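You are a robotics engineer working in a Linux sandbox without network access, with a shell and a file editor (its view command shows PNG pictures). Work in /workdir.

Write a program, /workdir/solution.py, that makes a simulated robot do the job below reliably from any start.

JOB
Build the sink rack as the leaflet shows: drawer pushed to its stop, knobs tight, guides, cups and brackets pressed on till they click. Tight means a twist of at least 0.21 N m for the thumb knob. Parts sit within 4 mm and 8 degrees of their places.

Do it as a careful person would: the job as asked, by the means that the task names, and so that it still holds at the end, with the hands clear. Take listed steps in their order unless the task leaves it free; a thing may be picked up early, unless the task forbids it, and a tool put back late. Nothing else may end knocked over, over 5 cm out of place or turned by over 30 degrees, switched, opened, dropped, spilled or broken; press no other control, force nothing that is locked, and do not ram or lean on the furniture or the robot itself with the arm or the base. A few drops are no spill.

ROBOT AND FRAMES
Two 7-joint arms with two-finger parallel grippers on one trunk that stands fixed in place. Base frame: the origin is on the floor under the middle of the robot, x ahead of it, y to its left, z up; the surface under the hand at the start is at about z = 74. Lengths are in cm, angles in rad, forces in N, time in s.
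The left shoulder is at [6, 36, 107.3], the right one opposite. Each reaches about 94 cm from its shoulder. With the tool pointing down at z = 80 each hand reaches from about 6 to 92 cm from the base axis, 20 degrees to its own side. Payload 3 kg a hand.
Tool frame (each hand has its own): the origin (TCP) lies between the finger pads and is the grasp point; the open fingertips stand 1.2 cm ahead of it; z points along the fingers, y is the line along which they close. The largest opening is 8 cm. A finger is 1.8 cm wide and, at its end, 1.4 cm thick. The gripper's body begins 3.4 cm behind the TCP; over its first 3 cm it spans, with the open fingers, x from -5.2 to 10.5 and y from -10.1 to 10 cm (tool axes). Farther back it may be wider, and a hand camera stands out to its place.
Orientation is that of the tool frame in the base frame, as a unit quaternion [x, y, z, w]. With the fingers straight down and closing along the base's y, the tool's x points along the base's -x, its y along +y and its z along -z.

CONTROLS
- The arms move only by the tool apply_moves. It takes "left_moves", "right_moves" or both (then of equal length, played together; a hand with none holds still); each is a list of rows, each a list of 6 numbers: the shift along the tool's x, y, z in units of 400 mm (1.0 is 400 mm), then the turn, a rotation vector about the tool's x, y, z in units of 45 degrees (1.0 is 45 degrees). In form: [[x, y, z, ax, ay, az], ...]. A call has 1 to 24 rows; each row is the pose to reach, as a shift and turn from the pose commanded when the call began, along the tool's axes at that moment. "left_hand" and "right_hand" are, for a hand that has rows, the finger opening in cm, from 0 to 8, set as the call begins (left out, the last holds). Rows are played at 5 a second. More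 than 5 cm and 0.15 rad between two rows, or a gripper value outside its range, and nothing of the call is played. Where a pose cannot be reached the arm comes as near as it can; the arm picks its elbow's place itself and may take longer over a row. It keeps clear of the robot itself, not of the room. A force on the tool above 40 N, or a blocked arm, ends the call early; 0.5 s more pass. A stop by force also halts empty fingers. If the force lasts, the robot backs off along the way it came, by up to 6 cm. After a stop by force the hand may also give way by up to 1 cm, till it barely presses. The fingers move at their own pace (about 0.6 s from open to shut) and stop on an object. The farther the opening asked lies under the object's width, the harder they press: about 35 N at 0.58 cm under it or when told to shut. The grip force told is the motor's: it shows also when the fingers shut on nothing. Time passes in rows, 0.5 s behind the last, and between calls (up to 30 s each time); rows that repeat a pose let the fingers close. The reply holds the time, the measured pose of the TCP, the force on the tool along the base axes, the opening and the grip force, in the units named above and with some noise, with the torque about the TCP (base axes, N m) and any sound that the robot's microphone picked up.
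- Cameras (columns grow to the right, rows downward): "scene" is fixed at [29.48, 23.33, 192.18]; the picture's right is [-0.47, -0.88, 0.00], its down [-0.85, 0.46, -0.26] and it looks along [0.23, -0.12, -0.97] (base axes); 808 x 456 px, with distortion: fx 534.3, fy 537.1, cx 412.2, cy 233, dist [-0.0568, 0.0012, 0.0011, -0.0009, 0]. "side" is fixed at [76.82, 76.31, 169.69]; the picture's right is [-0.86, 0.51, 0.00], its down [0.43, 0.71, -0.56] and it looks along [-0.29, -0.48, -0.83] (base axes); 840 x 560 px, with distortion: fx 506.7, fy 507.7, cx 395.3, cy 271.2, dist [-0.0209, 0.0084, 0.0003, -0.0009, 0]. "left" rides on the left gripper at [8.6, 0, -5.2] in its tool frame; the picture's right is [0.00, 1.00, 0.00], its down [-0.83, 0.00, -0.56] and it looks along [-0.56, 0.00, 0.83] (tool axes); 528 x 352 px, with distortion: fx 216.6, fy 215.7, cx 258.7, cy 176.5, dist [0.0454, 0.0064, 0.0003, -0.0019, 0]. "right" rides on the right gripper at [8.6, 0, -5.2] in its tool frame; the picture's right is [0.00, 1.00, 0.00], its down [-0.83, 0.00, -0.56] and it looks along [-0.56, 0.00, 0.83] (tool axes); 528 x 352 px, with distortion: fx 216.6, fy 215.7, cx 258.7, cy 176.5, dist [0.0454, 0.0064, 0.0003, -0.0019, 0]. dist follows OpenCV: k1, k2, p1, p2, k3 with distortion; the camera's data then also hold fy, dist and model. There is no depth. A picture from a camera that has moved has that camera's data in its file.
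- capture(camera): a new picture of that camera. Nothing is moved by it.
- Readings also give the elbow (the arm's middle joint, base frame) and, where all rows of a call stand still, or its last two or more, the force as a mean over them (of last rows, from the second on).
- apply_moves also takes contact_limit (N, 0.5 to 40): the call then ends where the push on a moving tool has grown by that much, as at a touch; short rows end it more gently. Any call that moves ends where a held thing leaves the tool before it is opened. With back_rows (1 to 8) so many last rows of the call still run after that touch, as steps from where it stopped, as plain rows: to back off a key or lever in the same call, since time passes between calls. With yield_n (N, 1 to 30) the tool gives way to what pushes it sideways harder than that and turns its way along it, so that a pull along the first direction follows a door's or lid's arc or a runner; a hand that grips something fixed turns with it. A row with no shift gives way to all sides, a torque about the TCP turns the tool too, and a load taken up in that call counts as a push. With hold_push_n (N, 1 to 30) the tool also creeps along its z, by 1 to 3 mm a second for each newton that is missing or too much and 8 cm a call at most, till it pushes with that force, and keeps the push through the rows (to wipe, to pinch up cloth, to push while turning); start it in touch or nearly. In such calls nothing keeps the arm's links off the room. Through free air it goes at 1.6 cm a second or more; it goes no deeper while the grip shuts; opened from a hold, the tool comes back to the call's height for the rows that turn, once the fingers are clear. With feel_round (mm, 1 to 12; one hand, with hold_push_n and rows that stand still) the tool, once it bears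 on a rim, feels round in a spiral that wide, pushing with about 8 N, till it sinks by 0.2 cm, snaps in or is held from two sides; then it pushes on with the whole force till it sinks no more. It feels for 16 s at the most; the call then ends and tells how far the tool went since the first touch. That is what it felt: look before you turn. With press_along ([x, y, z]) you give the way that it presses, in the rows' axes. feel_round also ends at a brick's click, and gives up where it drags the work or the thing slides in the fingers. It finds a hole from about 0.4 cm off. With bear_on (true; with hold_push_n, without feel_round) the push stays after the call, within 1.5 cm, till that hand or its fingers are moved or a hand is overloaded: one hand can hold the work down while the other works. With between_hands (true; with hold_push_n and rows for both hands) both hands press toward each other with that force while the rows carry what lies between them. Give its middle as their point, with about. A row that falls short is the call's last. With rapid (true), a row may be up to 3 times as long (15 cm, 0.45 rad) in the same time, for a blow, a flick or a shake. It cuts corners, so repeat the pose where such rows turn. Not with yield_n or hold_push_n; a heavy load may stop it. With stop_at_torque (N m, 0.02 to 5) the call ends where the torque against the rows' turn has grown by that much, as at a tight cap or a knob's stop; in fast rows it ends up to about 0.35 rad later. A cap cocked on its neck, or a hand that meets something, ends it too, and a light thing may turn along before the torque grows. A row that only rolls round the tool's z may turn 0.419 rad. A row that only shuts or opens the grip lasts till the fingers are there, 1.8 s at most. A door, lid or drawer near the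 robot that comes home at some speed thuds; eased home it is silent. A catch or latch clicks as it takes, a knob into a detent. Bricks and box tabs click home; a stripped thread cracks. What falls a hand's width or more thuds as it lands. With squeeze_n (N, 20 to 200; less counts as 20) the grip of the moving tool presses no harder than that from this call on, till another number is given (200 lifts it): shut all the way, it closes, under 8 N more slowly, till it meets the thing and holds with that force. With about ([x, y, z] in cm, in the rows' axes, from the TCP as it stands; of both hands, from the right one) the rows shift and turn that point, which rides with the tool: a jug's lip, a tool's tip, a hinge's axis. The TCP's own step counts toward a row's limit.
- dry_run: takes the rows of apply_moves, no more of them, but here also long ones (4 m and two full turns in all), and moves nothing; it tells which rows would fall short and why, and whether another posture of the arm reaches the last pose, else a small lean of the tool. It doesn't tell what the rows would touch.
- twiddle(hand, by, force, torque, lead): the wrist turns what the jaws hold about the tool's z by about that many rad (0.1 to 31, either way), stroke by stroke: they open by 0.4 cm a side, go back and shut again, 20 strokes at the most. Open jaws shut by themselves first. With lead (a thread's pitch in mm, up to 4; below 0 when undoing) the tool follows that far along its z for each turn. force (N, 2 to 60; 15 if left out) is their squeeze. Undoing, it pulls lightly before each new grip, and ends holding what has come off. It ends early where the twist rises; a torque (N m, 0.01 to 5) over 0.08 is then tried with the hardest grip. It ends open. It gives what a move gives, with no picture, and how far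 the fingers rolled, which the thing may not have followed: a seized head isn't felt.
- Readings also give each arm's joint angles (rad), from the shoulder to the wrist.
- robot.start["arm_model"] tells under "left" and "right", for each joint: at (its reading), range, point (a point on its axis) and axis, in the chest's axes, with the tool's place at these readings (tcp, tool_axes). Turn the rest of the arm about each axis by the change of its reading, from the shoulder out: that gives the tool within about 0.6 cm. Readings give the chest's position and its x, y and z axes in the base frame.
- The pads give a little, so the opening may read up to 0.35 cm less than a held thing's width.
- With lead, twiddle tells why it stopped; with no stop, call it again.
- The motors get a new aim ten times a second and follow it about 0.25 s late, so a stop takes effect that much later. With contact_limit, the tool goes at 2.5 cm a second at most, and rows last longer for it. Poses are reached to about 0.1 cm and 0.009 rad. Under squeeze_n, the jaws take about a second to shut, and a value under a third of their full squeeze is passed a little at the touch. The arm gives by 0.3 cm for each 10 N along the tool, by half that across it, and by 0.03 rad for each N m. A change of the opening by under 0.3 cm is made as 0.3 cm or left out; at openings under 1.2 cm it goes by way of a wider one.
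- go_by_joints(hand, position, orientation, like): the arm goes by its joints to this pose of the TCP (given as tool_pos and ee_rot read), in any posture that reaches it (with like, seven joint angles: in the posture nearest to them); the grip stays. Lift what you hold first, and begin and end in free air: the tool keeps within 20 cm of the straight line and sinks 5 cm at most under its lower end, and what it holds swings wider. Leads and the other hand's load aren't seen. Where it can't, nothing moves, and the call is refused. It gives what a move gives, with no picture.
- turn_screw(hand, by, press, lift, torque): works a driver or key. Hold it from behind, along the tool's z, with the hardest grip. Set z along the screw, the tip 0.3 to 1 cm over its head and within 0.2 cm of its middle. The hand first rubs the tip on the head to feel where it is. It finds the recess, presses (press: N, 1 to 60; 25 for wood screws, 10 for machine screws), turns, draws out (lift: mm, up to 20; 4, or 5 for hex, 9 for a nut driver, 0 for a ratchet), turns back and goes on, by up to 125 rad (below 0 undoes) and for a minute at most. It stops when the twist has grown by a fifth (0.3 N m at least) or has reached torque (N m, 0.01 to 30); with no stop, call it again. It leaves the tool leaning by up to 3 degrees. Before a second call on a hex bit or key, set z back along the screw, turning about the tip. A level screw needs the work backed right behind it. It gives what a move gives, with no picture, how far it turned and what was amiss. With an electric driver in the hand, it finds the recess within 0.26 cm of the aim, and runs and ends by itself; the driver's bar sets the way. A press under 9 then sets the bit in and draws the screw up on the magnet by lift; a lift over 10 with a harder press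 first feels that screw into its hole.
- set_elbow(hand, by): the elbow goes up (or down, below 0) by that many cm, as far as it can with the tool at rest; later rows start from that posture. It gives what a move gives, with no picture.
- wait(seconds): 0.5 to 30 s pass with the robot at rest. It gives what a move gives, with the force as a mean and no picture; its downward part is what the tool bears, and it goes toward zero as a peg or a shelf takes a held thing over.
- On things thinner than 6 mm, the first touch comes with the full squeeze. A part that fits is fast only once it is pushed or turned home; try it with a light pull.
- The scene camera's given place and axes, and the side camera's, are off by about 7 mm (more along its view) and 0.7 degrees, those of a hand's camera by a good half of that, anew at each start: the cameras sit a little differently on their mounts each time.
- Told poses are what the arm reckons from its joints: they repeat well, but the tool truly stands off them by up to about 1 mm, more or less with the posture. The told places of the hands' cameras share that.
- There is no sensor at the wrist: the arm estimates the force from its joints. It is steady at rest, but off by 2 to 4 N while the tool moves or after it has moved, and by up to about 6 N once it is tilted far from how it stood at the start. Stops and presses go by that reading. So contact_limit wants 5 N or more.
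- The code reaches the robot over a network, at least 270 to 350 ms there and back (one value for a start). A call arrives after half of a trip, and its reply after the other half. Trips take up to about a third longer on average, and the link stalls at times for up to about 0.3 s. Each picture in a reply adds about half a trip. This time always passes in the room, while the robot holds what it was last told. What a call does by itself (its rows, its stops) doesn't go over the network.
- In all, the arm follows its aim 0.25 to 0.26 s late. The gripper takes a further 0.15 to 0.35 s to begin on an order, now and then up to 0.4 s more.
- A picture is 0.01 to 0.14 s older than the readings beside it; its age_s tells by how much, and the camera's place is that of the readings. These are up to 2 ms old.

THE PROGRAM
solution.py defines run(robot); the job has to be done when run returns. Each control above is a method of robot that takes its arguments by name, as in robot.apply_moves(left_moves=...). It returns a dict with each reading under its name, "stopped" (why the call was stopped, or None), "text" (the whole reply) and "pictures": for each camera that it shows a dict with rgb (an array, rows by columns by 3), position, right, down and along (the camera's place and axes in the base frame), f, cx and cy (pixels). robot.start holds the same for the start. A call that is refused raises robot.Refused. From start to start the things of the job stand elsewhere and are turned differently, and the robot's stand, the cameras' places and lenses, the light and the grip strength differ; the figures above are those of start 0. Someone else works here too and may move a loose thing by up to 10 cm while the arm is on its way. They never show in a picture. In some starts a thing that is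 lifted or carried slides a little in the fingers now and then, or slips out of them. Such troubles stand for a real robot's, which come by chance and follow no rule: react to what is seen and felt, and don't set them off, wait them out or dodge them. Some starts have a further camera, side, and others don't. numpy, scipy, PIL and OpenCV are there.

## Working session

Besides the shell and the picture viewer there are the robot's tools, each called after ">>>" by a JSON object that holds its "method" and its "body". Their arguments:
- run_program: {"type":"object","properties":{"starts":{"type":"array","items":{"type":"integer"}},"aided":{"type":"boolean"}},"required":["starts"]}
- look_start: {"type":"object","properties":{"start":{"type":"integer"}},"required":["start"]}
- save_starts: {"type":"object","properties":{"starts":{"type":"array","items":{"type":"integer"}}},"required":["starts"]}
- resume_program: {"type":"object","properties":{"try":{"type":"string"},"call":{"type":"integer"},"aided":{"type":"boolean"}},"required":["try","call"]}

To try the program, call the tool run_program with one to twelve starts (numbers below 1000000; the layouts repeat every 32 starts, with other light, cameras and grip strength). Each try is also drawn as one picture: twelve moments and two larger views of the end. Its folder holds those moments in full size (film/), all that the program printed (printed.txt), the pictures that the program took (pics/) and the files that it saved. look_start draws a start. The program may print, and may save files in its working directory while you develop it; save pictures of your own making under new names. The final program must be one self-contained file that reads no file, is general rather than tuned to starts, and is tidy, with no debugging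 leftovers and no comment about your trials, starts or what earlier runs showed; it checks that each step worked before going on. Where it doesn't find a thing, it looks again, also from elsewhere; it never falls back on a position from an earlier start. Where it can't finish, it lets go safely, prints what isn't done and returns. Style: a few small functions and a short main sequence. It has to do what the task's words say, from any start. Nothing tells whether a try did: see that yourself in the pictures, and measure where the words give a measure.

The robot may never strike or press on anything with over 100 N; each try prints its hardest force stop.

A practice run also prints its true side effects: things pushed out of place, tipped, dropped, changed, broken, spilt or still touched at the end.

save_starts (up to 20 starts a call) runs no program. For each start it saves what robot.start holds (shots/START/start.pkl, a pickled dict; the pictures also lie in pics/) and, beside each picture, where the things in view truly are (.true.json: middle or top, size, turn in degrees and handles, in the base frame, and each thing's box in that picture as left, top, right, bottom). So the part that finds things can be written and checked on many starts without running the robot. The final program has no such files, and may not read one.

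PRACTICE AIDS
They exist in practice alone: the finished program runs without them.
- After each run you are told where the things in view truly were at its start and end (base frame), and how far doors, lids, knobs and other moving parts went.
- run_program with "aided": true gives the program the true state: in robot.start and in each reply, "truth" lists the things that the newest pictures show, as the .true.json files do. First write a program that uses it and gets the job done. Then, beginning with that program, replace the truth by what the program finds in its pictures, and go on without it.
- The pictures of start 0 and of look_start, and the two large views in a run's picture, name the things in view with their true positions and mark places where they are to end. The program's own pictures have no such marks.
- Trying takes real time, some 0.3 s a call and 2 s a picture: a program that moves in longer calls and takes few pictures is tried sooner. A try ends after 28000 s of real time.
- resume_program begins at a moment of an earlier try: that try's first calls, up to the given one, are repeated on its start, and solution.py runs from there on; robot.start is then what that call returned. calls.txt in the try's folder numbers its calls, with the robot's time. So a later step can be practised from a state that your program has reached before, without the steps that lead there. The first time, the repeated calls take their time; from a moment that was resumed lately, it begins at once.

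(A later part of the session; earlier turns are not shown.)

```bash
cd /workdir && cat src/g_hold.py
```

```text
# ------------------------------------------------------------------ choosing grips

HANDOVER = 3.0


def loosely(grip):
    """The grip as it is for letting go."""
    return replace(grip, play=max(0.3, (1.4 - grip.width) / 2), give=0.02)


def fitted_in(grip, pose, relief, points):
    """The grip, if need be narrower or shallower, so that the hand has room round a thing in that pose."""
    tool, best = pose @ grip.pose, replace(grip, cost=np.inf)
    for trial, extra in ((grip, 0), (replace(grip, play=min(grip.play, 0.4)), 1.2)):
        back = max(0, 0.1 - relief.headroom(carry(tool, hand_skin(trial.width, trial.opening)), relief.top)) / -tool[2, 2]
        room = back <= grip.give and outside(trial.boxes(), carry(inv(backed(tool, back + 0.25)), points))
        cost = grip.cost + extra + 4 * back + 4 * max(0, 0.7 - room) + 1 + tool[2, 2]
        if room > (0.12 if extra else 0.3) and cost < best.cost:
            best = replace(trial, pose=backed(grip.pose, back), cost=cost, give=grip.give - back)
        if room > 0.5 and back < 0.2:
            break
    return best


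def weigh_grips(arms, thing, grips, world):
    """Each grip as it suits the thing among those of the world, and its cost for each arm; endless where there is no way."""
    others = [other for other in world if other is not thing]
    relief = Relief(others, arms[0].shop.ground)
    points = np.vstack([carry(other.pose, other.kind.shape.points) for other in others])
    points = points[np.argsort(np.linalg.norm(points - thing.middle, axis=1))[:2500]]
    tools = thing.pose @ np.array([grip.pose for grip in grips])
    costs, upright = np.full((len(arms), len(grips)), np.inf), tools[:, 2, 2] < -0.6
    upright[upright] = relief.headroom(carry(backed(tools[upright], 6), hand_skin(WIDEST, WIDEST)[::2]), relief.near) > 0
    for arm, row in zip(arms, costs) if upright.any() else ():
        row[upright] = np.maximum(*(arm.costs(backed(tools[upright], way), relief)[0] for way in (0, 6)))
    grips = [fitted_in(grip, thing.pose, relief, points) if reached else grip for grip, reached in zip(grips, np.isfinite(costs).any(0))]
    return grips, costs + [grip.cost for grip in grips]


def grip_of(arm):
    return loosely(replace(arm.grip, pose=inv(arm.hold), cost=0))


def place_costs(arm, place):
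    """What it costs to fit the load as it is held, for each of its like poses."""
    kind, grip = arm.load.kind, grip_of(arm)
    grips = [replace(grip, pose=same @ grip.pose, cost=0 if grip.fits else np.inf) for same in kind.alike]
    return weigh_grips([arm], Thing(kind, place), grips, arm.shop.things)[1][0]


def pass_costs(kind, grip, least_room=0.15):
    """What it costs to pass the part from that grip to each grip of the other hand."""
    room = box_gaps(loosely(grip).boxes(), np.array([other.boxes() for other in kind.grips]),
                    inv(grip.pose) @ np.array([other.pose for other in kind.grips]))
    return np.where(room > least_room, HANDOVER + 4 * np.maximum(0, 0.7 - room) + [other.cost for other in kind.grips], np.inf)


@functools.cache
def all_pass_costs(kind):
    rows = {family: pass_costs(kind, grip) for family, grip in {grip.family: grip for grip in kind.grips}.items()}
    return np.array([rows[grip.family] for grip in kind.grips])


def costs_to_go(shop, kind, place, world):
    """For each arm and each grip: the least cost of getting the part, so held, to its place."""
    fitting = [loosely(grip) for grip in kind.grips if grip.fits]
    costs, families = weigh_grips(shop.arms, Thing(kind, place), fitting, world)[1], np.array([grip.family for grip in fitting])
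    direct = to_go = np.array([costs[:, families == grip.family].min(1, initial=np.inf) for grip in kind.grips]).T
    for _ in range(3 * np.isinf(direct).any()):
        to_go = np.minimum(direct, (all_pass_costs(kind) + to_go[::-1, None]).min(2))
    return to_go


def best_pick(arms, thing, world, to_go=0, grips=None):
    """The cost, arm and grip of the best way to take the thing, by its own grips or by those given."""
    grips, costs = weigh_grips(arms, thing, grips or thing.kind.grips, world)
    side, k = np.unravel_index((costs + to_go + arms[0].shop.whims(costs)).argmin(), costs.shape)
    return (costs + to_go)[side, k], arms[side], grips[k]


# ------------------------------------------------------------------ holding

HELD = np.array([0.15, 0.06, 0.12, 0.025, 0.04, 0.02])
SLID = np.array([0.45, 0, 0.45, 0, 0.14, 0])


def tool_basis(tool, thing):
    """Turns steps along and about the tool's axes into steps of the thing about its middle."""
    basis = np.kron(np.eye(2), tool[:3, :3])
    basis[:3, 3:] = np.cross(tool[:3, :3].T, thing.middle - tool[:3, 3]).T
    return basis


def load_seen(arm, views):
    """The load as the views show it in the fingers."""
    kind, tool, others, views = arm.load.kind, arm.pose, arm.shop.things, [view.of_load() for view in views]
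    stayed = Thing(kind, tool @ arm.hold)
    basis, judge = tool_basis(tool, stayed), Judge(kind, stayed.middle, views, others)
    slid = Thing(kind, judge.climb(stayed.pose, SLID, 50, basis)[1])
    merits = [np.sqrt(fit(thing, views, others, HELD, basis) * max(0, judge.score(thing.pose))) for thing in (stayed, slid)]
    has_slid = merits[1] > max(0.3, 1.15 * merits[0] + 0.02)
    DEBUG and print('  held', arm.side, len(views), round(arm.width, 2), np.round(merits, 2), *((twist(inv(tool) @ t.pose @ inv(arm.hold)) * [1, 1, 1, 57, 57, 57]).round(2) for t in (stayed, slid)[:1 + int(has_slid)]), 'SLID' * int(has_slid))
    return slid if has_slid else stayed


def strayed(thing, pose):
    """How far any point of the thing is from where it would be in that pose."""
    corners = thing.kind.shape.corners
    return np.linalg.norm(carry(thing.pose, corners) - carry(pose, corners), axis=1).max()


def see_load(arm, views):
    """Corrects by the views how the load sits in the fingers; returns by how much."""
    seen = load_seen(arm, views)
    change = strayed(seen, arm.pose @ arm.hold)
    arm.load.pose, arm.hold = seen.pose, inv(arm.pose) @ seen.pose
    return change


def creep(arm, goal, step=0.5, limit=12):
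    """Moves gently to the goal; tells whether it got there without a touch."""
    stopped = arm.play(between(arm.pose, goal, step) + [goal], contact_limit=limit)['stopped']
    DEBUG and stopped and print('  touch', np.round(gap(arm.pose, goal), 2), arm.reading('wrist_force'), stopped[-60:])
    return not stopped


def clasp(arm, thing, grip):
    """Moves in from in front of the grip and closes the fingers on the thing. A shallow grip goes as deep as it can."""
    goal = thing.pose @ grip.pose
    arm.slide(backed(goal, 2.8), 1.2, opening=grip.opening)
    if not (creep(arm, goal) if grip.give > 0.3 else creep(arm, backed(goal, 0.6)) and creep(arm, backed(goal, -0.25), 0.12, 7)):
        arm.slide(backed(arm.pose, 0.12))
    for _ in range(2):
        short = -(inv(goal) @ arm.pose)[2, 3]
        if short > min(grip.give, 0.3) + 0.2 or not arm.play([arm.pose] * 3, 0)['stopped']:
            break
    DEBUG and print('  clasp', arm.side, grip.width, arm.width, arm.reading('grasp_force'), arm.reading('wrist_force'), round(short, 2))
    if not -min(0.4, grip.width / 2) < arm.width - grip.width < 0.15 or arm.reading('grasp_force') < 20:
        arm.play([arm.pose] * 2, grip.opening)
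        arm.slide(backed(goal, 6), 1)
        raise Trouble(f'the {arm.side} hand did not get hold of the {thing.kind.name}')
    arm.load, arm.grip, arm.hold = thing, grip, inv(backed(grip.pose, short))


def let_go(arm):
    """Opens the fingers; the load stays where it is."""
    load, arm.load = arm.load, None
    load.pose = arm.pose @ arm.hold
    if not arm.other.load:
        arm.shop.things.append(load)
    arm.play([arm.pose] * 2, loosely(arm.grip).opening)


def press(arm, force, poses=(), rows=12, **options):
    """Pushes straight down with that force, and keeps the push through the poses."""
    reply = arm.play([arm.pose] * rows + list(poses), hold_push_n=force, press_along=(-arm.pose[2, :3]).tolist(), **options)
    DEBUG and print('  press', force, options, brief(reply))
    return reply


def come_before(arm, thing, grip, views):
    """Brings the open hand in front of the grip, and corrects the thing's pose by a last picture."""
    arm.travel(backed(thing.pose @ grip.pose, 6), WIDEST)
    view, before, others = capture(arm), thing.pose, arm.shop.without(thing)
    worth = merit(Thing(thing.kind, before), [view], others)
    DEBUG and print('  front', round(worth, 2))
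    if worth < DOUBTFUL:
        raise Trouble(f'the {thing.kind.name} has moved')
    merit(thing, views + [view], others, thing.kind.slack(before) * (0.5, 0.5, 0.3, 0.1, 0.1, 0.5))
    DEBUG and print('  shift', np.round(gap(before, thing.pose), 2))


def pick_up(shop, thing, views, to_go=0):
    """Lifts the thing that the views show; returns the arm that holds it."""
    cost, arm, grip = best_pick(shop.arms, thing, shop.things, to_go)
    DEBUG and print('pick', thing.kind.name, thing.middle.round(1), arm.side, grip.pose[:3, 3].round(1), grip.width, grip.play, round(cost, 1), round(grip.cost, 1), round(grip.give, 2), (thing.pose @ grip.pose)[:3, 2].round(2))
    if np.isinf(cost):
        raise Trouble(f'there is no way to take the {thing.kind.name}')
    come_before(arm, thing, grip, views)
    clasp(arm, thing, grip)
    shop.things.remove(thing)
    arm.slide(raised(arm.pose, 2.5), 0.6)
    arm.slide(raised(arm.pose, 3))
    DEBUG and load_seen(arm, [capture(arm)])
    return arm


# ------------------------------------------------------------------ moving things to where they can be taken

EASY, AWKWARD = 4.5, 6.0


def open_places(arm, world):
    """Poses in which the arm can lay its load on a flat, free part of the table, and their costs; the roomiest first."""
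    shop, kind, count = arm.shop, arm.load.kind, 6000
    relief = Relief(world, shop.ground)
    ways = np.array([turn(Z, yaw) @ rest @ same for rest in kind.rests for same in kind.alike for yaw in range(0, 360, 15)])
    upright = -(ways @ inv(arm.hold))[:, 2, 2]
    poses = ways[RANDOM.choice(np.flatnonzero(upright >= upright.max() - 0.05), count)]
    spots = RANDOM.uniform((30, -70), (85, 80), (count, 2))
    floors, corners = Relief.under(spots, relief.top), carry(poses, kind.shape.corners)
    poses[:, :3, 3] = np.c_[spots, floors - corners[..., 2].min(1)]
    points = carry(poses, kind.shape.points[::len(kind.shape.points) // 60])
    touching, cramped = (Relief.under(points, layer).max(1) > floors + 0.05 for layer in (relief.near, relief.wide))
    free = np.flatnonzero((floors < TABLE + 0.5) & ~touching & shop.on_table(points, 4.5 if kind.spin is None else 9).all(1))
    costs = 30 * cramped + Relief.under(spots, relief.crowding) + np.linalg.norm(spots - shop.base.middle[:2], axis=1) / 12
    free = free[np.argsort(costs[free])[:900]]
    costs = costs[free] + (arm.costs(poses[free] @ inv(arm.hold), relief)[0] if len(free) else 0)
    best = {tuple(spots[k] // 4): (cost, poses[k]) for cost, k in sorted(zip(costs, free), reverse=True) if cost < np.inf}
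    return sorted(best.values(), key=lambda place: place[0])


def put_down(arm, later=(), to_go=0, clear_of=None):
    """Lays the load where it is easily taken again, also among the things as they will stand later,
    and where it leaves a hand room at the thing that it is to keep clear of."""
    def suits(pose):
        fits = np.isfinite(weigh_grips([arm], Thing(kind, raised(pose, 0.2)), [grip_of(arm)], shop.things)[1]).all()
        grips = clear_of and clear_of.kind.grips + pins(clear_of, clear_of.middle)
        return fits and (not clear_of or best_pick(shop.arms, clear_of, [*shop.things, Thing(kind, pose)], grips=grips)[0] < np.inf)

    shop, kind = arm.shop, arm.load.kind
    places = ((cost / 3 + min(50, best_pick(shop.arms, Thing(kind, pose), later or shop.things, to_go)[0]), pose)
              for cost, pose in open_places(arm, [*shop.things, *later]) if suits(pose))
    for _, pose in sorted(itertools.islice(places, 14), key=lambda place: place[0])[:3]:
        DEBUG and print('put down', kind.name, pose[:3, 3].round(1))
        tool = pose @ inv(arm.hold)
        arm.travel(raised(tool, 2.5))
        if not (creep(arm, raised(tool, 0.6)) and creep(arm, raised(tool, -0.7), 0.15, 6)):
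            let_go(arm)
            return arm.withdraw(6)
    raise Trouble(f'there is no room to lay the {kind.name} down')


def pins(thing, spot):
    """Grips that press with shut fingers on the top of the thing at that spot."""
    height = Relief.under(spot[:2] + np.vstack([circle(0.4), circle(0.9)]), Relief([thing], np.zeros(Relief.SIZE)).top).max()
    upright = turn(Z, np.degrees(np.arctan2(*thing.pose[1::-1, 1])))
    grips = [grip for yaw in range(0, 180, 30)
             for grip in pinch(np.r_[spot[:2], height], -Z, (upright @ turn(Z, yaw))[:3, 1], 0, leaning(20, 35), play=0, give=0.15)]
    return [replace(grip, pose=inv(thing.pose) @ grip.pose) for grip in grips]


def bear_on(arm, tool):
    """Brings the shut fingers down on what stands under that pose; tells whether they bear on it."""
    arm.slide(backed(tool, 2.8), 1.2, opening=0)
    return creep(arm, raised(tool, 0.7)) and not creep(arm, raised(tool, -0.5), 0.15, 6)


def free_ways(shop, thing, others):
    """Shifts by which the thing can slide without meeting anything, rolling or nearing the table's edge; the shortest first."""
    relief, points = Relief(others, shop.ground), carry(thing.pose, thing.kind.shape.points)
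    axis = None if thing.kind.spin is None else thing.pose[:3, :3] @ thing.kind.spin

    def caught(way):
        return (Relief.under(points + way, relief.top) > points[:, 2] + 0.3).mean()

    def free(way):
        rolls = axis is not None and abs(axis[2]) < 0.8 and abs(np.cross(axis, way)[2]) > 1
        return not rolls and caught(way) <= caught(0) * (np.linalg.norm(way) < 2.5) and shop.on_table(points + way, 2.5).all()

    headings = [pose[:3, 0] for pose in turns(Z, 24) if all(pose[:3, 0] @ heading < 0.7 for heading in thing.stuck)]
    for distance in range(1, 23):
        headings = [heading for heading in headings if free(distance * heading)]
        if distance in (2, 4, 6, 9, 13, 17, 22):
            yield from sorted((distance * heading for heading in headings), key=lambda way: Relief.under(thing.middle + way, relief.crowding))[:8]


def plan_drag(shop, thing, wanted):
    """The arm, the pin and the shift that draw the thing to the nearest place that is wanted, or None."""
    others = [other for other in shop.without(thing) if not (thing.fitted and other.fitted)]
    grips, costs = weigh_grips(shop.arms, thing, pins(thing, thing.middle), shop.things)
    for way in free_ways(shop, thing, others) if np.isfinite(costs).any() else ():
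        moved = [Thing(thing.kind, shift(way * part) @ thing.pose) for part in (0.35, 0.7, 1)]
        goal = laid_flat(moved[-1], others)[0]
        total = costs + (sum(weigh_grips(shop.arms, stage, grips, others)[1] for stage in moved) if wanted(goal) else np.inf)
        if np.isfinite(total).any():
            side, k = np.unravel_index((total + shop.whims(total)).argmin(), total.shape)
            return shop.arms[side], grips[k], way
    return None


def drag(thing, views, arm, pin, way):
    """Draws the thing along the table under the shut fingers."""
    DEBUG and print('drag', thing.kind.name, thing.middle.round(1), way.round(1), (thing.pose @ pin.pose)[:3, 2].round(2))
    come_before(arm, thing, pin, views)
    if bear_on(arm, thing.pose @ pin.pose):
        start = arm.pose
        if press(arm, 16 if thing.kind is BASE else 7, between(start, shift(way) @ start, 0.35), 3)['stopped']:
            thing.stuck.append(unit(way))
        arm.shop.move(thing, shift(*(arm.pose - start)[:2, 3], 0) @ thing.pose)
    arm.withdraw(6)


def scrutinise(shop, thing):
    """Looks closely at the thing and corrects its pose and those of its neighbours; returns the views."""
    views = inspect(shop.handiest_arm(thing.middle), thing)
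    if not views:
        shop.forget(thing)
        raise Trouble(f'the {thing.kind.name} is not where it was')
    for other in shop.without(thing):
        if np.linalg.norm(other.middle - thing.middle) < other.kind.shape.radius + thing.kind.shape.radius + 3 and not other.fitted:
            (settle if other.kind in COUNTS else refit)(other, views, shop.without(other))
    return views


def ease(shop, thing, *gone):
    """The cost of the easiest grip on the thing, once those others are gone."""
    return best_pick(shop.arms, thing, shop.without(thing, *gone))[0]


def way_out(shop, thing):
    """A drag that makes the thing easy to take, or at least possible, or else brings it nearer; None if it needs none or has none."""
    cost = ease(shop, thing)
    wishes = [lambda goal, bar=bar: ease(shop, goal, thing) < bar for bar in (EASY, 2 * AWKWARD) if cost > bar + 1.5]
    if np.isinf(cost) and shop.reach(thing.middle) > FULL_REACH:
        wishes += [lambda goal, gain=gain: shop.reach(goal.middle) < shop.reach(thing.middle) - gain for gain in (4, 1)]
    return next(filter(None, (plan_drag(shop, thing, wish) for wish in wishes)), None)


def hindrance(shop, thing):
    """The smallest loose part without which the thing could be taken or dragged, or None."""
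    for other in sorted(shop.without(thing), key=lambda other: other.kind.shape.radius):
        if other.kind in COUNTS and not other.fitted and within(18, thing.middle)(other.middle) and ease(shop, other) < np.inf:
            cleared = copy.copy(shop)
            cleared.things = shop.without(other)
            if ease(cleared, thing) < np.inf or way_out(cleared, thing):
                return other
    return None


def free_up(shop, thing):
    """Looks at the thing and, while no grip on it is easy, drags it clear or takes a neighbour away. Returns views of it."""
    for _ in range(4):
        views = scrutinise(shop, thing)
        if plan := way_out(shop, thing):
            drag(thing, views, *plan)
        elif other := np.isinf(ease(shop, thing)) and hindrance(shop, thing):
            put_down(pick_up(shop, other, scrutinise(shop, other)), finished(shop), clear_of=thing)
        else:
            return views
    return scrutinise(shop, thing)


def take(shop, things, to_go):
    """Takes the handiest of the things by a grip that leads to its place; returns the arm that holds it."""
    def effort(thing):
        cost = best_pick(shop.arms, thing, shop.things, to_go)[0]
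        plan = np.isinf(cost) and way_out(shop, thing)
        freed = Thing(thing.kind, shift(plan[2]) @ thing.pose) if plan else thing
        return shop.whims(0) + (cost if cost < np.inf else 30 + min(20, ease(shop, freed, thing)))

    for _ in range(3):
        thing = min(things, key=effort)
        views = free_up(shop, thing)
        cost, _, grip = best_pick(shop.arms, thing, shop.things, to_go)
        if np.isfinite(cost) and grip.cost < max(AWKWARD, ease(shop, thing) + 2):
            break
        put_down(pick_up(shop, thing, views), to_go=to_go)
    return pick_up(shop, thing, views, to_go)


# ------------------------------------------------------------------ passing from hand to hand

def meeting(giver, grip):
    """Poses of the two tools in which the other hand can take the load by that grip, or None."""
    shop, taker, count = giver.shop, giver.other, 9000
    tools = np.tile(SAME, (count, 1, 1))
    tools[:, :3, :3] = Rotation.random(count, random_state=RANDOM).as_matrix()
    tools[:, :3, 3] = RANDOM.uniform((42, -22, 84), (70, 28, 108), (count, 3))
    pairs = np.stack([tools, tools @ giver.hold @ grip.pose], axis=1)
    ahead = pairs[:, :, :3, 2]
    inward = ahead[..., 1] * -np.sign([giver.pivots[0, 1], taker.pivots[0, 1]])
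    pairs = pairs[((inward > 0.1) & (ahead[..., 2] < 0.15) & (ahead[..., 0] > -0.5)).all(1) & shop.on_table(tools[:, :3, 3], 10)][:700]
    relief, spot = shop.relief(), pairs[:, 0, :3, 3]
    costs = (spot[:, 2] - TABLE) / 8 + Relief.under(spot, relief.crowding) / 3 + np.maximum(0, 20 - Relief.under(spot, shop.table)) / 6
    for way in (0, 13):
        best = np.argsort(costs)[:700 if way == 0 else 60]
        pairs, costs, joints = pairs[best], costs[best], []
        for arm, goals in zip((giver, taker), backed(pairs, way).swapaxes(0, 1)):
            strain, postures = arm.costs(goals, relief)
            costs = costs + strain + np.linalg.norm(postures - arm.joints, axis=1) / 10
            costs[relief.headroom(carry(goals, arm.outline()[::3]), relief.wide) < 2] = np.inf
            joints.append(postures)
        costs[giver.arm_gaps(*joints) < 2] = np.inf
    DEBUG and print('  meeting', np.isfinite(costs).sum(), costs.min().round(1), pairs[costs.argmin(), 0, :3, 3].round(), pairs[costs.argmin(), :, :3, 2].round(2).tolist())
    return pairs[costs.argmin()] if np.isfinite(costs).any() else None


def hand_over(giver, grip, tools):
    """Passes the load to the other hand, which takes it by that grip."""
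    taker, load = giver.other, giver.load
    with contextlib.suppress(Blocked):
        taker.travel(backed(tools[1], 13), WIDEST, 2)
    giver.travel(backed(tools[0], 13), None, 2)
    if gap(taker.pose, backed(tools[1], 13))[0] > 1:
        taker.travel(backed(tools[1], 13), WIDEST, 2)
    giver.slide(tools[0])
    try:
        taker.slide(backed(tools[1], 6))
        see_load(giver, [capture(giver), capture(taker)])
        if not np.isfinite(pass_costs(load.kind, grip_of(giver), -0.05)[load.kind.grips.index(grip)]):
            raise Trouble(f'the {load.kind.name} has slid in the fingers')
        clasp(taker, load, grip)
        let_go(giver)
        giver.withdraw(7)
        see_load(taker, [capture(taker), capture(giver)])
    finally:
        (giver if taker.load else taker).withdraw(9)


def fetch(shop, kind, place):
    """Gets a part of that kind into a hand that can fit it; returns that arm, and which of its like poses the part is to take."""
    in_the_way = [thing for thing in shop.loose(kind) if within(3.5, Thing(kind, place).middle)(thing.middle) and thing.middle[2] > place[2, 3] - 5]
    to_go = costs_to_go(shop, kind, place, shop.without(*in_the_way))
    if np.isinf(to_go).all():
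        raise Trouble(f'no hand can reach the place of the {kind.name}')
    arm = shop.holder or take(shop, in_the_way or shop.loose(kind), to_go)
    for _ in range(6):
        direct, onward = place_costs(arm, place), pass_costs(kind, grip_of(arm)) + to_go[shop.arms.index(arm.other)]
        DEBUG and print('  options', arm.side, direct.min().round(1), onward.min().round(1), onward.argmin())
        better = (kind.grips[k] for k in np.argsort(onward + shop.whims(onward))[:8] if onward[k] < direct.min())
        grip, tools = next(((grip, tools) for grip in better if (tools := meeting(arm, grip)) is not None), (None, None))
        if grip:
            hand_over(arm, grip, tools)
            arm = arm.other
        elif np.isfinite(direct).any():
            return arm, kind.alike[direct.argmin()]
        else:
            break
    put_down(arm, to_go=to_go)
    raise Trouble(f'that grip on the {kind.name} does not take it to its place')
```

```bash
cd /workdir && cat src/h_fit.py
```

```text
# ------------------------------------------------------------------ fitting the parts

@dataclass(eq=False)
class Step:
    """One part and its `place` on the base; `carrier` is what it sits on. It goes in by `depth`, has `caught` on something
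    if it stops higher than that, is pressed with `force` and comes down `aside` (along its y) from its place."""
    kind: Kind
    carrier: Kind
    place: np.ndarray
    depth: float
    caught: float
    force: float
    aside: float = 0.0


PLATE, UPPER = (shift(0, RACK_MIDDLE, PLATE_TOP + height) for height in (0, POST_LENGTH))
WALLS = raised(UPPER, SHELF_TOP)
STEPS = [Step(GUIDE, BASE, PLATE @ shift(u * GUIDE_SPAN, 0, 0), 0.8, 0.3, 28) for u in SIDES]
STEPS += [Step(DRAWER, BASE, PLATE @ shift(0, 1.14, 0), 2.0, 1.65, 4, -1.0)]
STEPS += [Step(POST, BASE, PLATE @ shift(u, v, 0), 2.6, 2.2, 12) for u, v in STUDS]
STEPS += [Step(SHELF, BASE, UPPER, 1.7, 1.0, 8)]
STEPS += [Step(KNOB, SHELF, UPPER @ shift(u, v, SHELF_FLOOR), 1.35, 0.92, 6) for u, v in STUDS]
STEPS += [Step(BRACKET, SHELF, WALLS @ shift(u * BRACKET_SPAN, -SHELF_WALL, 0) @ turn(Z, 180), 1.3, 0.95, 30, 0.5) for u in SIDES]
STEPS += [Step(CUP, SHELF, WALLS @ shift(u * CUP_SPAN, SHELF_WALL, 0), 1.3, 0.95, 30, 0.7) for u in SIDES]
STEPS += [Step(ROD, SHELF, WALLS @ shift(0, -SHELF_WALL - 2.75, -1.32), 1.5, 1.15, 6)]
SMALL, CLICKING, TIGHT = (KNOB, BRACKET, CUP, ROD), (GUIDE, BRACKET, CUP), 0.35
SIDELONG, RACK_TOP, ON_STUD = (40, 55, 68, 80), TABLE + 19, np.array([0.15, 0.15, 0.3, 0, 0, 0])


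def place_of(shop, step):
    return shop.base.pose @ step.place


def finished(shop):
    """The finished rack, and the things that will still lie round it once the shelf is on."""
    left = [thing for thing in shop.things if not thing.fitted and (thing.kind in SMALL or thing.kind not in COUNTS)]
    return left + [shop.base] + [Thing(step.kind, place_of(shop, step), True) for step in STEPS]


def make_room(shop):
    """Sets aside the small parts that the rack would hem in."""
    for thing in [thing for kind in SMALL for thing in shop.loose(kind) if within(30, shop.base.middle)(thing.middle)]:
        later = [other for other in finished(shop) if other is not thing]
        if best_pick(shop.arms, thing, later)[0] > EASY:
            with allowing_trouble():
                put_down(pick_up(shop, thing, free_up(shop, thing)), later)
            if shop.holder:
                put_down(shop.holder)


def bring_within_reach(shop):
    """Draws the base nearer if a knob would be beyond the arms' reach."""
    def farthest(base):
        return max(map(shop.reach, carry(base.pose, [(u, v, 0) for u, v in STUDS])))

    for _ in range(3):
        plan = farthest(shop.base) > FULL_REACH + 0.5 and plan_drag(shop, shop.base, lambda goal: farthest(goal) < FULL_REACH)
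        if plan:
            drag(shop.base, [], *plan)
            find_rack(shop.handiest_arm(shop.base.middle), BASE)


def find_rack(arm, carrier):
    """Looks for the rack round where it stood, by the newest of its big parts."""
    shop = arm.shop
    part = [thing for thing in shop.things if thing.fitted and thing.kind in FLOORS][-1]
    views = close_views(arm, part, 3, 3, slants=SIDELONG if arm.other.load else SLANTS)
    poses = [shift(x, y, 0) @ part.pose @ turn(Z, yaw) for x in range(-10, 11, 2) for y in range(-10, 11, 2) for yaw in range(-24, 25, 8)]
    stayed = Thing(part.kind, part.pose)
    found = [(1.1 * refit(stayed, views, shop.without(part)), stayed.pose)]
    worth, pose = best_of(found + [likeliest(part.kind, poses, views, [thing for thing in shop.things if not thing.fitted])])
    DEBUG and print('find rack', len(views), round(found[0][0], 2), round(worth, 2), pose is None or np.round(gap(pose, part.pose), 2))
    if worth > DOUBTFUL:
        shop.move(part, pose)
    if not see_rack(shop, carrier, views) and worth < SURE:
        raise Trouble('the rack is not to be seen where it stood')


def see_rack(shop, carrier, views):
    """Corrects the pose of the rack by what the views show of its base or its shelf. Tells whether they agree with it."""
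    part = shop.all(carrier)[0]
    seen = Thing(carrier, part.pose)
    agreement = fit(seen, views, shop.without(part), np.array([0.3, 0.3, 0.08, 0.003, 0.003, 0.015])) if views else 0
    DEBUG and print('  rack', len(views), round(agreement, 2), (twist(inv(part.pose) @ seen.pose) * [1, 1, 1, 57, 57, 57]).round(2))
    if agreement > 0.2:
        shop.move(part, seen.pose)
    return agreement > 0.24


def examine(arm, step, views):
    """Lets the other hand look at the load over the rack and corrects the hold; returns all the views."""
    load = Thing(step.kind, arm.pose @ arm.hold)
    views = views + close_views(arm.other, load, 1 + (step.kind in FLOORS or not views), 1, views, SIDELONG)
    change = see_load(arm, views) if views else 0
    arm.other.park()
    if change > 0.4 and np.isinf(place_costs(arm, place_of(arm.shop, step))).all():
        raise Trouble(f'the {step.kind.name} has slid in the fingers')
    return views


def line_up(arm, step, same, closely):
    """Brings the load over its place, looking on the way; returns the tool's pose when the load is home. The other hand
    looks too if asked to, if the load hides the rack from this one or if it seems to have slid."""
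    def tool(height, aside):
        return place_of(shop, step) @ shift(0, aside, height) @ same @ inv(arm.hold)

    shop, part, hover = arm.shop, arm.shop.all(step.carrier)[0], max(step.depth + 4.5, 12 - step.place[2, 3])
    arm.travel(tool(hover, step.aside))
    views = [capture(arm)]
    in_sight = len(edge_samples(part, views[0], shop.without(part), 1)[0]) > 160
    if closely or not in_sight or strayed(load_seen(arm, views), arm.pose @ arm.hold) > max(0.2, step.kind.shape.radius / 25):
        views = examine(arm, step, views if in_sight else [])
    if views and not see_rack(shop, step.carrier, views):
        find_rack(arm.other if step.kind in FLOORS else arm, step.carrier)
        arm.other.park()
        arm.travel(tool(hover, step.aside))
        views = [capture(arm)]
    arm.slide(tool(step.depth + 4, step.aside))
    creep(arm, tool(step.depth + 1.0, step.aside), 0.7, 10)
    if in_sight:
        see_rack(shop, step.carrier, views + [capture(arm)])
    creep(arm, tool(step.depth + 0.3, min(0, step.aside)), 0.7, 10)
    DEBUG and capture(arm)
    return tool(0, min(0, step.aside))


def sink(arm, home):
    """Lowers the load till it bears; returns how high over its place it is then."""
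    creep(arm, raised(home, -0.2), 0.2, 7)
    DEBUG and print('  height', (arm.pose - home)[:3, 3].round(2))
    return (arm.pose - home)[2, 3]


def between_ribs(arm, home, along):
    """Tries a hook at some places along the wall and leaves it where it sinks deepest."""
    def tried(offset):
        goal = shift(along * offset) @ home
        arm.play(between(arm.pose, raised(arm.pose, 0.35), 0.2) + [raised(goal, 0.75)] * 2)
        return sink(arm, goal) + 0.25 * abs(offset)

    heights, clicks = {0: (arm.pose - home)[2, 3]}, arm.shop.clicks
    for offset in (0.17, -0.17, 0.34, -0.34):
        if arm.shop.clicks == clicks and (len(heights) < 3 or heights[0] > min(heights.values()) - 1e-6 > heights[offset / 2] - 0.12):
            heights[offset] = tried(offset)
    if arm.shop.clicks == clicks:
        tried(min(heights, key=heights.get))


def lower(arm, step, home):
    """Lowers the load, feels for the way in where it catches, and presses it home. Tells whether it went in."""
    def height():
        return (arm.pose - home)[2, 3]

    def clicked():
        return step.kind in CLICKING and arm.shop.clicks > clicks

    clicks = arm.shop.clicks
    if sink(arm, home) > step.caught and not clicked():
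        press(arm, max(10, step.force / 2), rows=4, feel_round=4)
        home = raised(arm.pose, -height())
    if clicked() or height() > step.caught or step.kind is KNOB:
        return clicked() or height() < step.caught
    if step.kind in (BRACKET, CUP):
        between_ribs(arm, home, place_of(arm.shop, step)[:3, 0])
    for force in (step.force / 2, step.force) if step.kind in CLICKING else (step.force,):
        if not clicked():
            press(arm, force)
    DEBUG and print('  height', (arm.pose - home)[:3, 3].round(2))
    return clicked() or height() < (0.15 if step.kind in CLICKING else 0.35)


def seat(arm, step, same):
    """Puts the load into its place."""
    for attempt in range(3):
        if lower(arm, step, line_up(arm, step, same, attempt > 0 or step.kind is SHELF)):
            DEBUG and capture(arm)
            return
        DEBUG and capture(arm)
        arm.slide(raised(arm.pose, step.depth + 1), 0.5)
    put_down(arm)
    raise Trouble(f'the {step.kind.name} does not go into its place')


def press_home(shop, thing):
    """Presses a part that is in its place down with the shut fingers."""
    grips = [replace(pin, cost=pin.cost + abs(aside)) for aside in (0, 0.7, -0.7) for pin in pins(thing, carry(thing.pose, aside * X))]
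    cost, arm, pin = best_pick(shop.arms, thing, shop.things, grips=grips)
    DEBUG and print('press home', thing.kind.name, arm.side, round(cost, 1), pin.pose[:3, 3].round(1))
    if np.isfinite(cost):
        arm.travel(backed(thing.pose @ pin.pose, 6), 0)
        if bear_on(arm, thing.pose @ pin.pose):
            press(arm, 30)
        DEBUG and capture(arm)
        arm.withdraw(6)


def secure(shop, newest=None):
    """Presses the parts that click, the newest first, till as many are heard to be home. Tells whether they are."""
    parts = [thing for thing in shop.things if thing.kind in CLICKING and (thing.fitted or thing is newest)]
    for thing in reversed(parts):
        if shop.clicks - shop.pops < len(parts):
            with allowing_trouble():
                press_home(shop, thing)
    return shop.clicks - shop.pops >= len(parts)


def push_in(shop, drawer, place):
    """Pushes the drawer to its stop, with the shut fingers against the inside of its back wall."""
    tip, room = np.array([0, 4.6, 4.2]), 0.75
    grips = [grip for lean in (0, 0.15, 0.3) for grip in pinch(tip, unit(lean * Y - Z), X, 0, cost=3 * lean, play=0, give=0.15)]
    cost, arm, grip = best_pick(shop.arms, drawer, shop.things, grips=grips)
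    DEBUG and print('push in', arm.side, round(cost, 1), carry(inv(place), drawer.pose[:3, 3]).round(2))
    if np.isinf(cost):
        raise Trouble('no hand can push the drawer in')
    way = place[:3, 1]
    arm.travel(raised(drawer.pose @ grip.pose, 4), 0)
    if creep(arm, drawer.pose @ grip.pose):
        creep(arm, shift(way * (room + 0.3)) @ place @ grip.pose, 0.15, 8)
        DEBUG and capture(arm)
        arm.slide(shift(-way * room) @ arm.pose, 0.4)
    arm.slide(raised(arm.pose, 6), 1.5)


def tighten(arm, step):
    """Screws down the knob that the hand holds on its stud. Tells whether it is tight."""
    shop, knob = arm.shop, arm.load
    knob.pose, knob.fitted, arm.load = place_of(shop, step), True, None
    shop.things.append(knob)
    for angle in (3.1, 10, 12, 12, 12, 12):
        reply = shop.call('twiddle', hand=arm.side, by=angle, force=20, torque=TIGHT, lead=0.3)
        DEBUG and print('  twiddle', brief(reply), arm.reading('ft_torque'), arm.reading('wrist_force'), arm.width, arm.joints.round(2))
        if reply['stopped']:
            break
        see_rack(shop, SHELF, [capture(arm)])
        DEBUG and print('  knob', carry(inv(knob.pose), arm.pose[:3, 3]).round(2))
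        arm.slide(frame(carry(knob.pose, (0, 0, 2.7 + FINGERTIP)), -Z, arm.pose[:3, 1]), 0.4)
    return 'torque asked for' in (reply['stopped'] or '')


def knob_on_stud(shop, step):
    """The knob that is seen to stand on the stud of that step, or None."""
    place = place_of(shop, step)
    for knob in shop.all(KNOB):
        if gap(knob.pose, place)[0] < 1.1 and KNOB.angle(knob.pose, place) < 15:
            knob.pose, knob.fitted = raised(place, 0.35), True
            worth = merit(knob, close_views(shop.handiest_arm(knob.middle), knob, 3), shop.without(knob), ON_STUD)
            DEBUG and print('on stud', round(worth, 2), carry(inv(place), knob.pose[:3, 3]).round(2))
            if worth > DOUBTFUL:
                return knob
            shop.forget(knob)
            raise Trouble('the knob has come off its stud')
    return None


def grasp_in_place(shop, thing):
    """Closes a hand on a part of the rack as for fitting it; returns the arm."""
    cost, arm, grip = best_pick(shop.arms, thing, shop.things, grips=[grip for grip in thing.kind.grips if grip.fits])
    if np.isinf(cost):
        raise Trouble(f'no hand can get at the {thing.kind.name}')
    arm.travel(backed(thing.pose @ grip.pose, 6), WIDEST)
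    clasp(arm, thing, grip)
    shop.things.remove(thing)
    return arm


def sits_right(arm, step, thing, same):
    """Whether the pictures show the part in its place; corrects its pose."""
    shop, views = arm.shop, [capture(arm)]
    for count in (1, 2):
        views += close_views(arm, thing, count, had=views)
        see_rack(shop, step.carrier, views)
        home = Thing(step.kind, place_of(shop, step) @ same)
        thing.pose = home.pose
        worth = merit(thing, views, shop.without(thing))
        distance, angle = np.linalg.norm(thing.middle - home.middle), step.kind.angle(thing.pose, home.pose)
        DEBUG and print('check', step.kind.name, round(worth, 2), shop.clicks, (twist(inv(home.pose) @ thing.pose) * [1, 1, 1, 57, 57, 57]).round(2), round(distance, 2), round(angle, 1))
        if worth > DOUBTFUL and distance < 0.35 and angle < 7:
            return True
    return False


def finish(arm, step, same, clicks):
    """Takes the hand off the part that it has seated and does what is left to do. Tells whether the part is then in:
    whether it has clicked, is tight or is seen in its place."""
    shop, thing = arm.shop, arm.load
    tight = tighten(arm, step) if step.kind is KNOB else let_go(arm)
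    with allowing_trouble():
        arm.withdraw(6)
    latched = secure(shop, thing)
    if step.kind in CLICKING:
        DEBUG and sits_right(arm, step, thing, same)
        return latched or shop.clicks > clicks
    if step.kind is DRAWER:
        push_in(shop, thing, place_of(shop, step))
    DEBUG and tight and sits_right(arm, step, thing, same)
    return tight if step.kind is KNOB else sits_right(arm, step, thing, same)


def mount(shop, step):
    """Fetches the part of that step and fits it. A knob that is already on its stud is only screwed on further."""
    if shop.missing(step.kind) and (step.kind in shop.last_seen or not shop.loose(step.kind)) and not shop.holder:
        look_again(shop, step.kind)
    clicks = shop.clicks
    if knob := step.kind is KNOB and not shop.holder and knob_on_stud(shop, step):
        arm, same = grasp_in_place(shop, knob), SAME
    elif shop.loose(step.kind) or shop.holder:
        arm, same = fetch(shop, step.kind, place_of(shop, step))
        clicks = shop.clicks
        seat(arm, step, same)
    else:
        raise Trouble(f'a {step.kind.name} is nowhere to be seen')
    thing = arm.load
    if not finish(arm, step, same, clicks):
        raise Trouble(f'the {step.kind.name} does not sit right')
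    thing.pose, thing.fitted = place_of(shop, step) @ same, True


# ------------------------------------------------------------------ the job

@contextlib.contextmanager
def allowing_trouble():
    try:
        yield
    except Trouble as trouble:
        print(trouble)


def recover(shop, step):
    """Finds the rack again after a setback, with the hands higher than it is, as it may have been pushed."""
    ground, shop.ground = shop.ground, np.maximum(shop.ground, RACK_TOP)
    with allowing_trouble():
        find_rack(shop.holder.other if shop.holder else shop.handiest_arm(shop.base.middle), step.carrier)
    shop.ground = ground


def persist(shop, step):
    """Does the step, trying again where something goes wrong. Tells whether it is done."""
    for shop.setbacks in range(8):
        with allowing_trouble():
            if shop.setbacks:
                recover(shop, step)
            if shop.holder and shop.holder.load.kind is not step.kind:
                put_down(shop.holder, finished(shop))
            if step.carrier is BASE and not shop.holder:
                make_room(shop)
            if step.kind in (GUIDE, DRAWER) and not shop.holder:
                bring_within_reach(shop)
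            mount(shop, step)
            return True
    return False


def stand_clear(shop):
    """Lays down what is still held and takes both hands away from the rack."""
    if shop.holder:
        with allowing_trouble():
            put_down(shop.holder)
    for arm in shop.arms:
        with allowing_trouble():
            arm.park()


def run(robot):
    shop, steps = Shop(robot), list(STEPS)
    with allowing_trouble():
        take_stock(shop)
        while steps and persist(shop, steps[0]):
            steps.pop(0)
    undone = [step.kind.name for step in steps] + ([] if secure(shop) else ['a part that came off its catch'])
    stand_clear(shop)
    print('Not fitted: ' + ', '.join(undone) if undone else 'The rack is built.')
```

```bash
cd /workdir && cat dev/hooks.py dev/m_try.py dev/lg.py dev/sh.py dev/rs.py dev/build.py; ls runs/024_start64 | head -30
```

```text
import os,pickle,time,builtins,traceback
START=int(os.getcwd().split('start')[-1]) if 'start' in os.getcwd() else -1
_log=open('log.txt','w'); _states=[]; _shop=[]
DEBUG=1
KINDS={k:v for k,v in list(globals().items()) if isinstance(v,Kind)}; KNAME={v:k for k,v in KINDS.items()}
def print(*a):
    t=_shop[0].readings['clock'] if _shop else 0
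    builtins.print('%4.0f'%t,*a,file=_log,flush=True)
def say(*a): print(*a); builtins.print(*a)
def state_of(shop):
    pack=lambda t:(KNAME[t.kind],t.pose.copy(),t.fitted)
    return dict(clock=shop.readings['clock'],calls=shop.ncalls,things=[pack(t) for t in shop.things],
      arms={a.side:dict(pose=a.pose,width=a.width,fix=a.camera_fix,hold=a.hold,load=a.load and pack(a.load),joints=a.joints) for a in shop.arms})
_init,_call,_capture=Shop.__init__,Shop.call,capture
def _i(self,robot): _init(self,robot); self.ncalls=0; _shop[:]=[self]
def _c(self,name,**kw):
    self.ncalls+=1
    try: r=_call(self,name,**kw)
    finally:
        R=self.readings
        with open('trace.txt','a') as f:
            for s in ('left','right'):
                if s+'_moves' in kw or kw.get('hand')==s: builtins.print(self.ncalls,round(R['clock'],1),name,s,len(kw.get(s+'_moves',())),R[s+'_tool_pos'],R[s+'_ee_rot'],R[s+'_joint angles'],R[s+'_wrist_force'],R[s+'_width'],file=f)
    for l in r.get('text','').split('\n'):
        if 'heard' in l: print('SOUND',l[:100])
    if r.get('stopped') and ('contact_limit' not in kw or 'left the' in r['stopped']): print('STOP',self.ncalls,r['stopped'][:150])
    return r
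Shop.__init__,Shop.call=_i,_c; Shop.KEEP=('clicks','pops')
def capture(arm):
    v=_capture(arm); s=state_of(arm.shop); s['side']=arm.side; _states.append(s); v.number=arm.shop.ncalls
    with open('states.pkl','ab') as f: pickle.dump(s,f)
    return v
def snapshot(shop,name='end'):
    s=state_of(shop); s.update(table=None if shop.table is None else shop.table.astype(np.float16),ground=shop.ground.astype(np.float16)); pickle.dump(s,open(name+'.pkl','wb'))
def checkpoint(shop,name):
    if not any(a.load for a in shop.arms) or 1:
        shop.call('wait',seconds=0.5)
    d=dict(state_of(shop),table=None if shop.table is None else shop.table.astype(np.float16),ground=shop.ground.astype(np.float16),fitted=[t.fitted for t in shop.things],
           start={k:v for k,v in shop.first.items() if k!='pictures'},grips={a.side:a.load and vars(a.grip) for a in shop.arms},
           extra={k:getattr(shop,k) for k in getattr(shop,'KEEP',())})
    pickle.dump(d,open('cp_%s.pkl'%name,'wb')); print('CHECKPOINT',name,shop.ncalls)
def restore(robot):
    import json
    if 'arm_model' in robot.start and robot.start['clock']<1: shop=Shop(robot); shop.first=robot.start; return shop,None
    import glob
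    cps=[(f,pickle.load(open(f,'rb'))) for f in glob.glob('/workdir/runs/*_start%d/cp_*.pkl'%START)]
    f,d=min(cps,key=lambda c:abs(c[1]['clock']-robot.start['clock'])+np.abs(c[1]['arms']['left']['joints']-robot.start['left_joint angles']).sum()*20+np.abs(c[1]['arms']['right']['joints']-robot.start['right_joint angles']).sum()*20)
    class R: start=d['start']
    shop=Shop(R); shop.robot=robot; shop.first=d['start']; shop.readings.update(robot.start); shop.ncalls=d['calls']
    mk=lambda p:Thing(KINDS[p[0]],p[1])
    shop.things=[mk(p) for p in d['things']]
    for t,k in zip(shop.things,d['fitted']): t.fitted=k
    for a in shop.arms:
        s=d['arms'][a.side]; a.camera_fix,a.hold=s['fix'],s['hold']
        if s['load']: a.load=mk(s['load']); a.grip=Grip(**d['grips'][a.side])
    shop.table,shop.ground,shop.known=d['table'] if d['table'].dtype!=np.uint8 else d['table']*20.-10,d['ground'].astype(np.float32),True
    shop.__dict__.update(d.get('extra',{}))
    say('resumed',f,d['clock'],robot.start['clock']); return shop,f.split('cp_')[-1][:-4]

def brief(reply):
    return ' | '.join(l for l in reply['text'].split('\n') if not l.startswith(('left_','right_','chest','clock')) and 'joints allow' not in l).replace('; the commanded pose is now the measured one','')

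def borrow(robot):
    """the map of an earlier try of this start, to skip the stock taking"""
    import glob
    f=sorted(glob.glob('/workdir/runs/*_start%d/cp_0.pkl'%START))
    f=[x for x in f if os.path.dirname(x)!=os.getcwd()][-1]; d=pickle.load(open(f,'rb')); shop=Shop(robot); shop.first=robot.start
    shop.things=[Thing(KINDS[p[0]],p[1],p[2]) for p in d['things']]
    for a in shop.arms: a.camera_fix=d['arms'][a.side]['fix']
    shop.table,shop.ground,shop.known=d['table'] if d['table'].dtype!=np.uint8 else d['table']*20.-10,d['ground'].astype(np.float32),True
    return shop
def run(robot):
    import resource
    shop,name=restore(robot); t=time.process_time(); failed=[]
    try:
        if name is None: take_stock(shop); name='0'
        for k in range(int(name),17):
            checkpoint(shop,k)
            try: ok=persist(shop,STEPS[k])
            except Exception: ok=False; say(traceback.format_exc()[-700:])
            if not ok:
                failed.append(k)
                if k<8 or len(failed)>1: break
            if shop.readings['clock']>LIMIT: failed.append('time'); break
        checkpoint(shop,k+1); say('secure',secure(shop),shop.clicks,shop.pops)
        stand_clear(shop)
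    except Exception: say(traceback.format_exc())
    snapshot(shop); say('failed',failed,'cpu',round(time.process_time()-t),'MB',resource.getrusage(0).ru_maxrss//1000)
LIMIT=4200
import sys,glob,re
run,start=sys.argv[1:3]; t0=float(sys.argv[3]) if len(sys.argv)>3 else 0; t1=float(sys.argv[4]) if len(sys.argv)>4 else 1e9; w=int(sys.argv[5]) if len(sys.argv)>5 else 170
on=False
for l in open('/workdir/runs/%03d_start%s/log.txt'%(int(run),start)):
    m=re.match(r'\s*(\d+) ',l)
    if m: on=t0<=float(m.group(1))<=t1
    if on: print(re.sub(r' +',' ',l.rstrip())[:w])
from off import *
import sys
a=sys.argv[1:]; show(int(a[0]),int(a[1]),float(a[2]),float(a[3]),int(a[4]) if len(a)>4 else 3,float(a[5]) if len(a)>5 else 1.0,model=len(a)<7)
"""a Shop as it was at a picture of a run"""
from plan import *
def shop_at(run,start,t):
    r=Run(run,start); i=max(k for k,c in enumerate(r.clocks) if c<=t+0.6); st=r.states[i]
    shop=shop_of(r.dir+'/cp_0.pkl'); shop.things=r.things(i)
    for a in shop.arms:
        d=st['arms'][a.side]; R=shop.readings
        R[a.side+'_tool_pos'],R[a.side+'_ee_rot'],R[a.side+'_joint angles'],R[a.side+'_width']=d['pose'][:3,3],Rotation.from_matrix(d['pose'][:3,:3]).as_quat(),d['joints'],d['width']
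        a.hold,a.camera_fix,a.load=d['hold'],d['fix'],d['load'] and r.thing(d['load'])
        if a.load: a.grip=min(a.load.kind.grips,key=lambda g:np.abs(g.pose-inv(a.hold)).sum())
    return shop,r
import glob,sys
parts=[open(f).read() for f in sorted(glob.glob('/workdir/src/[a-z]_*.py'))]
for f in sys.argv[1:]: parts.append('\n\n'+open(f).read())
open('/workdir/solution.py','w').write(''.join(parts))
compile(''.join(parts),'s','exec'); print(''.join(parts).count('\n'),'lines')
calls.txt
cp_0.pkl
cp_1.pkl
end.pkl
film
film.png
log.txt
pics
printed.txt
solution.py
states.pkl
trace.txt
```

```bash
cd /workdir && python dev/lg.py 24 64 300 5000 170 | head -90
```

```text
 304 inspect bracket [ 72.8 -29.7 74.8] 2 1.19 [ 3.8 152.2]
 314 inspect knob [62.1 65.6 75.4] 2 0.91 [0.2 0.5]
 321 inspect knob [45.8 59.5 75.8] 2 1.19 [0.1 0.4]
 328 inspect knob [42.8 54.8 75.8] 2 1.06 [0.1 1.1]
 337 inspect knob [38.6 38.7 75.4] 2 0.97 [ 0.6 13.4]
 344 inspect guide [ 63.3 -34.1 74.5] 2 0.94 [0.1 0.1]
 353 inspect guide [ 38.6 -31.8 74.4] 2 0.84 [0.2 5.9]
 356 CHECKPOINT 0 132
 364 inspect bracket [49.2 -3.4 75.1] 2 1.17 [0. 0.7]
 364 pick bracket [49.2 -3.4 75.2] left [-1.3 0. 0.8] 1.1 0.7 3.6 3.6 0.37 [ 0.06 0.07 -1. ]
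 375 front 1.28
 375 shift [0.04 0.27]
 382 clasp left 1.1 1.07 28.6 [0.4 0.5 0.2] -0.01
 385 held left 1 1.07 [0.67 0.65] [-0. -0.05 -0.02 -0.92 -1.16 0.18]
 385 put down bracket [40.6 5.9 75. ]
 395 touch [0.69 0.12] [0. 0.2 1.3] ose now lies on the row's line, as far along as the tool got
 407 inspect cup [73.2 8. 76.4] 2 0.95 [0.1 1.3]
 407 pick cup [73.2 8.1 76.4] left [ 0. 3.6 -4.3] 5.6 0.7 0.0 0.0 1.2 [-0.01 -0.17 -0.98]
 410 front 1.02
 410 shift [0.01 0.09]
 417 clasp left 5.6 5.55 28.9 [ 0.9 -0.5 0. ] -0.01
 420 held left 1 5.55 [0.62 0.45] [-0.15 0.01 -0.06 0.29 -1.82 0.26]
 420 put down cup [74.2 69.8 74.7]
 434 touch [0.75 0.33] [ 0.2 0.7 -0.6] ose now lies on the row's line, as far along as the tool got
 448 inspect guide [ 38.6 -31.9 74.5] 2 0.86 [0.1 0.3]
 448 pick guide [ 38.6 -31.8 74.5] left [0.9 0. 1. ] 2 0.7 6.0 0.0 0.5 [-0. 0. -1.]
 466 front 1.23
 466 shift [0.09 0.53]
 473 clasp left 2 1.93 29.0 [ 0.3 -0.3 -1.3] -0.04
 476 held left 1 1.93 [0.74 0.74] [-0.01 -0.04 0.03 0.03 -0.64 -0.37]
 476 options left inf 6.0 90
 476 meeting 53 4.1 [68. 12. 88.] [[-0.3, -0.93, -0.2], [0.25, 0.12, -0.96]]
 495 held left 2 1.93 [0.55 0.54] [ 0.06 -0.02 -0.07 -0.24 -1.29 -0.73]
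 502 clasp right 1 0.93 28.6 [-3. 0.2 -0.9] 0.04
 507 held right 2 0.93 [0.58 0.57] [ 0.04 0. 0.05 0.09 0.27 -0.49]
 511 options right inf 3.0 1
 511 meeting 58 4.6 [66. 12. 86.] [[-0.01, 0.95, -0.31], [-0.42, -0.28, -0.86]]
 528 held right 2 0.93 [0.56 0.32] [-0.04 0.01 -0. 0.58 -1.25 0.38]
 536 clasp left 1 0.93 28.8 [-0.4 -0.7 -2.3] -0.0
 541 held left 2 0.93 [0.39 0.45] [-0.07 -0.03 0.05 -0.06 2.21 -0.22]
 545 options left 0.0 6.0 90
 549 held left 1 0.93 [0.37 0.33] [-0.02 -0. 0.03 -0.11 0.27 0.43]
 549 rack 1 0.58 [-0.06 0.11 0.03 -0. -0.05 0.05]
 556 the guide has left the left hand
 929 mjc7l0r6b6l7whnnw7hp6-python3-3.13.15/lib/python3.13/json/encoder.py", line 435, in _iterencode
 yield from _iterencode_dict(o, _current_indent_level)
 yield from chunks
 yield from chunks
 chunks = _iterencode_list(value, _current_indent_level)
RecursionError: maximum recursion depth exceeded

 930 CHECKPOINT 1 554
 930 secure True 0 0
1302 Traceback (most recent call last):
 File "solution.py", line 2488, in run
 stand_clear(shop)
 ~~~~~~~~~~~^^^^^^
 File "solution.py", line 2387, in stand_clear
 arm.park()
 ~~~~~~~~^^
 File "solution.py", line 811, in park
 self.travel(self.rest, clearance=0.5)
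 ~~~~~~~~~~~^^^^^^^^^^^^^^^^^^^^^^^^^^
 File "solution.py", line 787, in travel
 self.swing_to(goal)
 ~~~~~~~~~~~~~^^^^^^
 File "solution.py", line 797, in swing_to
 self.other.park()
 ~~~~~~~~~~~~~~~^^
 File "solution.py", line 811, in park
 self.travel(self.rest, clearance=0.5)
 ~~~~~~~~~~~^^^^^^^^^^^^^^^^^^^^^^^^^^
 File "solution.py", line 787, in travel
 self.swing_to(goal)
 ~~~~~~~~~~~~~^^^^^^
 File "solution.py", line 797, in swing_to
 self.other.park()
 ~~~~~~~~~~~~~~~^^
 File "solution.py", line 811, in park
 self.travel(self.rest, clearance=0.5)
 ~~~~~~~~~~~^^^^^^^^^^^^^^^^^^^^^^^^^^
 File "solution.py", line 787, in travel
 self.swing_to(goal)
 ~~~~~~~~~~~~~^^^^^^
 File "solution.py", line 797, in swing_to
 self.other.park()
 ~~~~~~~~~~~~~~~^^Traceback (most recent call last):
  File "/workdir/dev/lg.py", line 7, in <module>
    if on: print(re.sub(r' +',' ',l.rstrip())[:w])
           ~~~~~^^^^^^^^^^^^^^^^^^^^^^^^^^^^^^^^^^
BrokenPipeError: [Errno 32] Broken pipe
```

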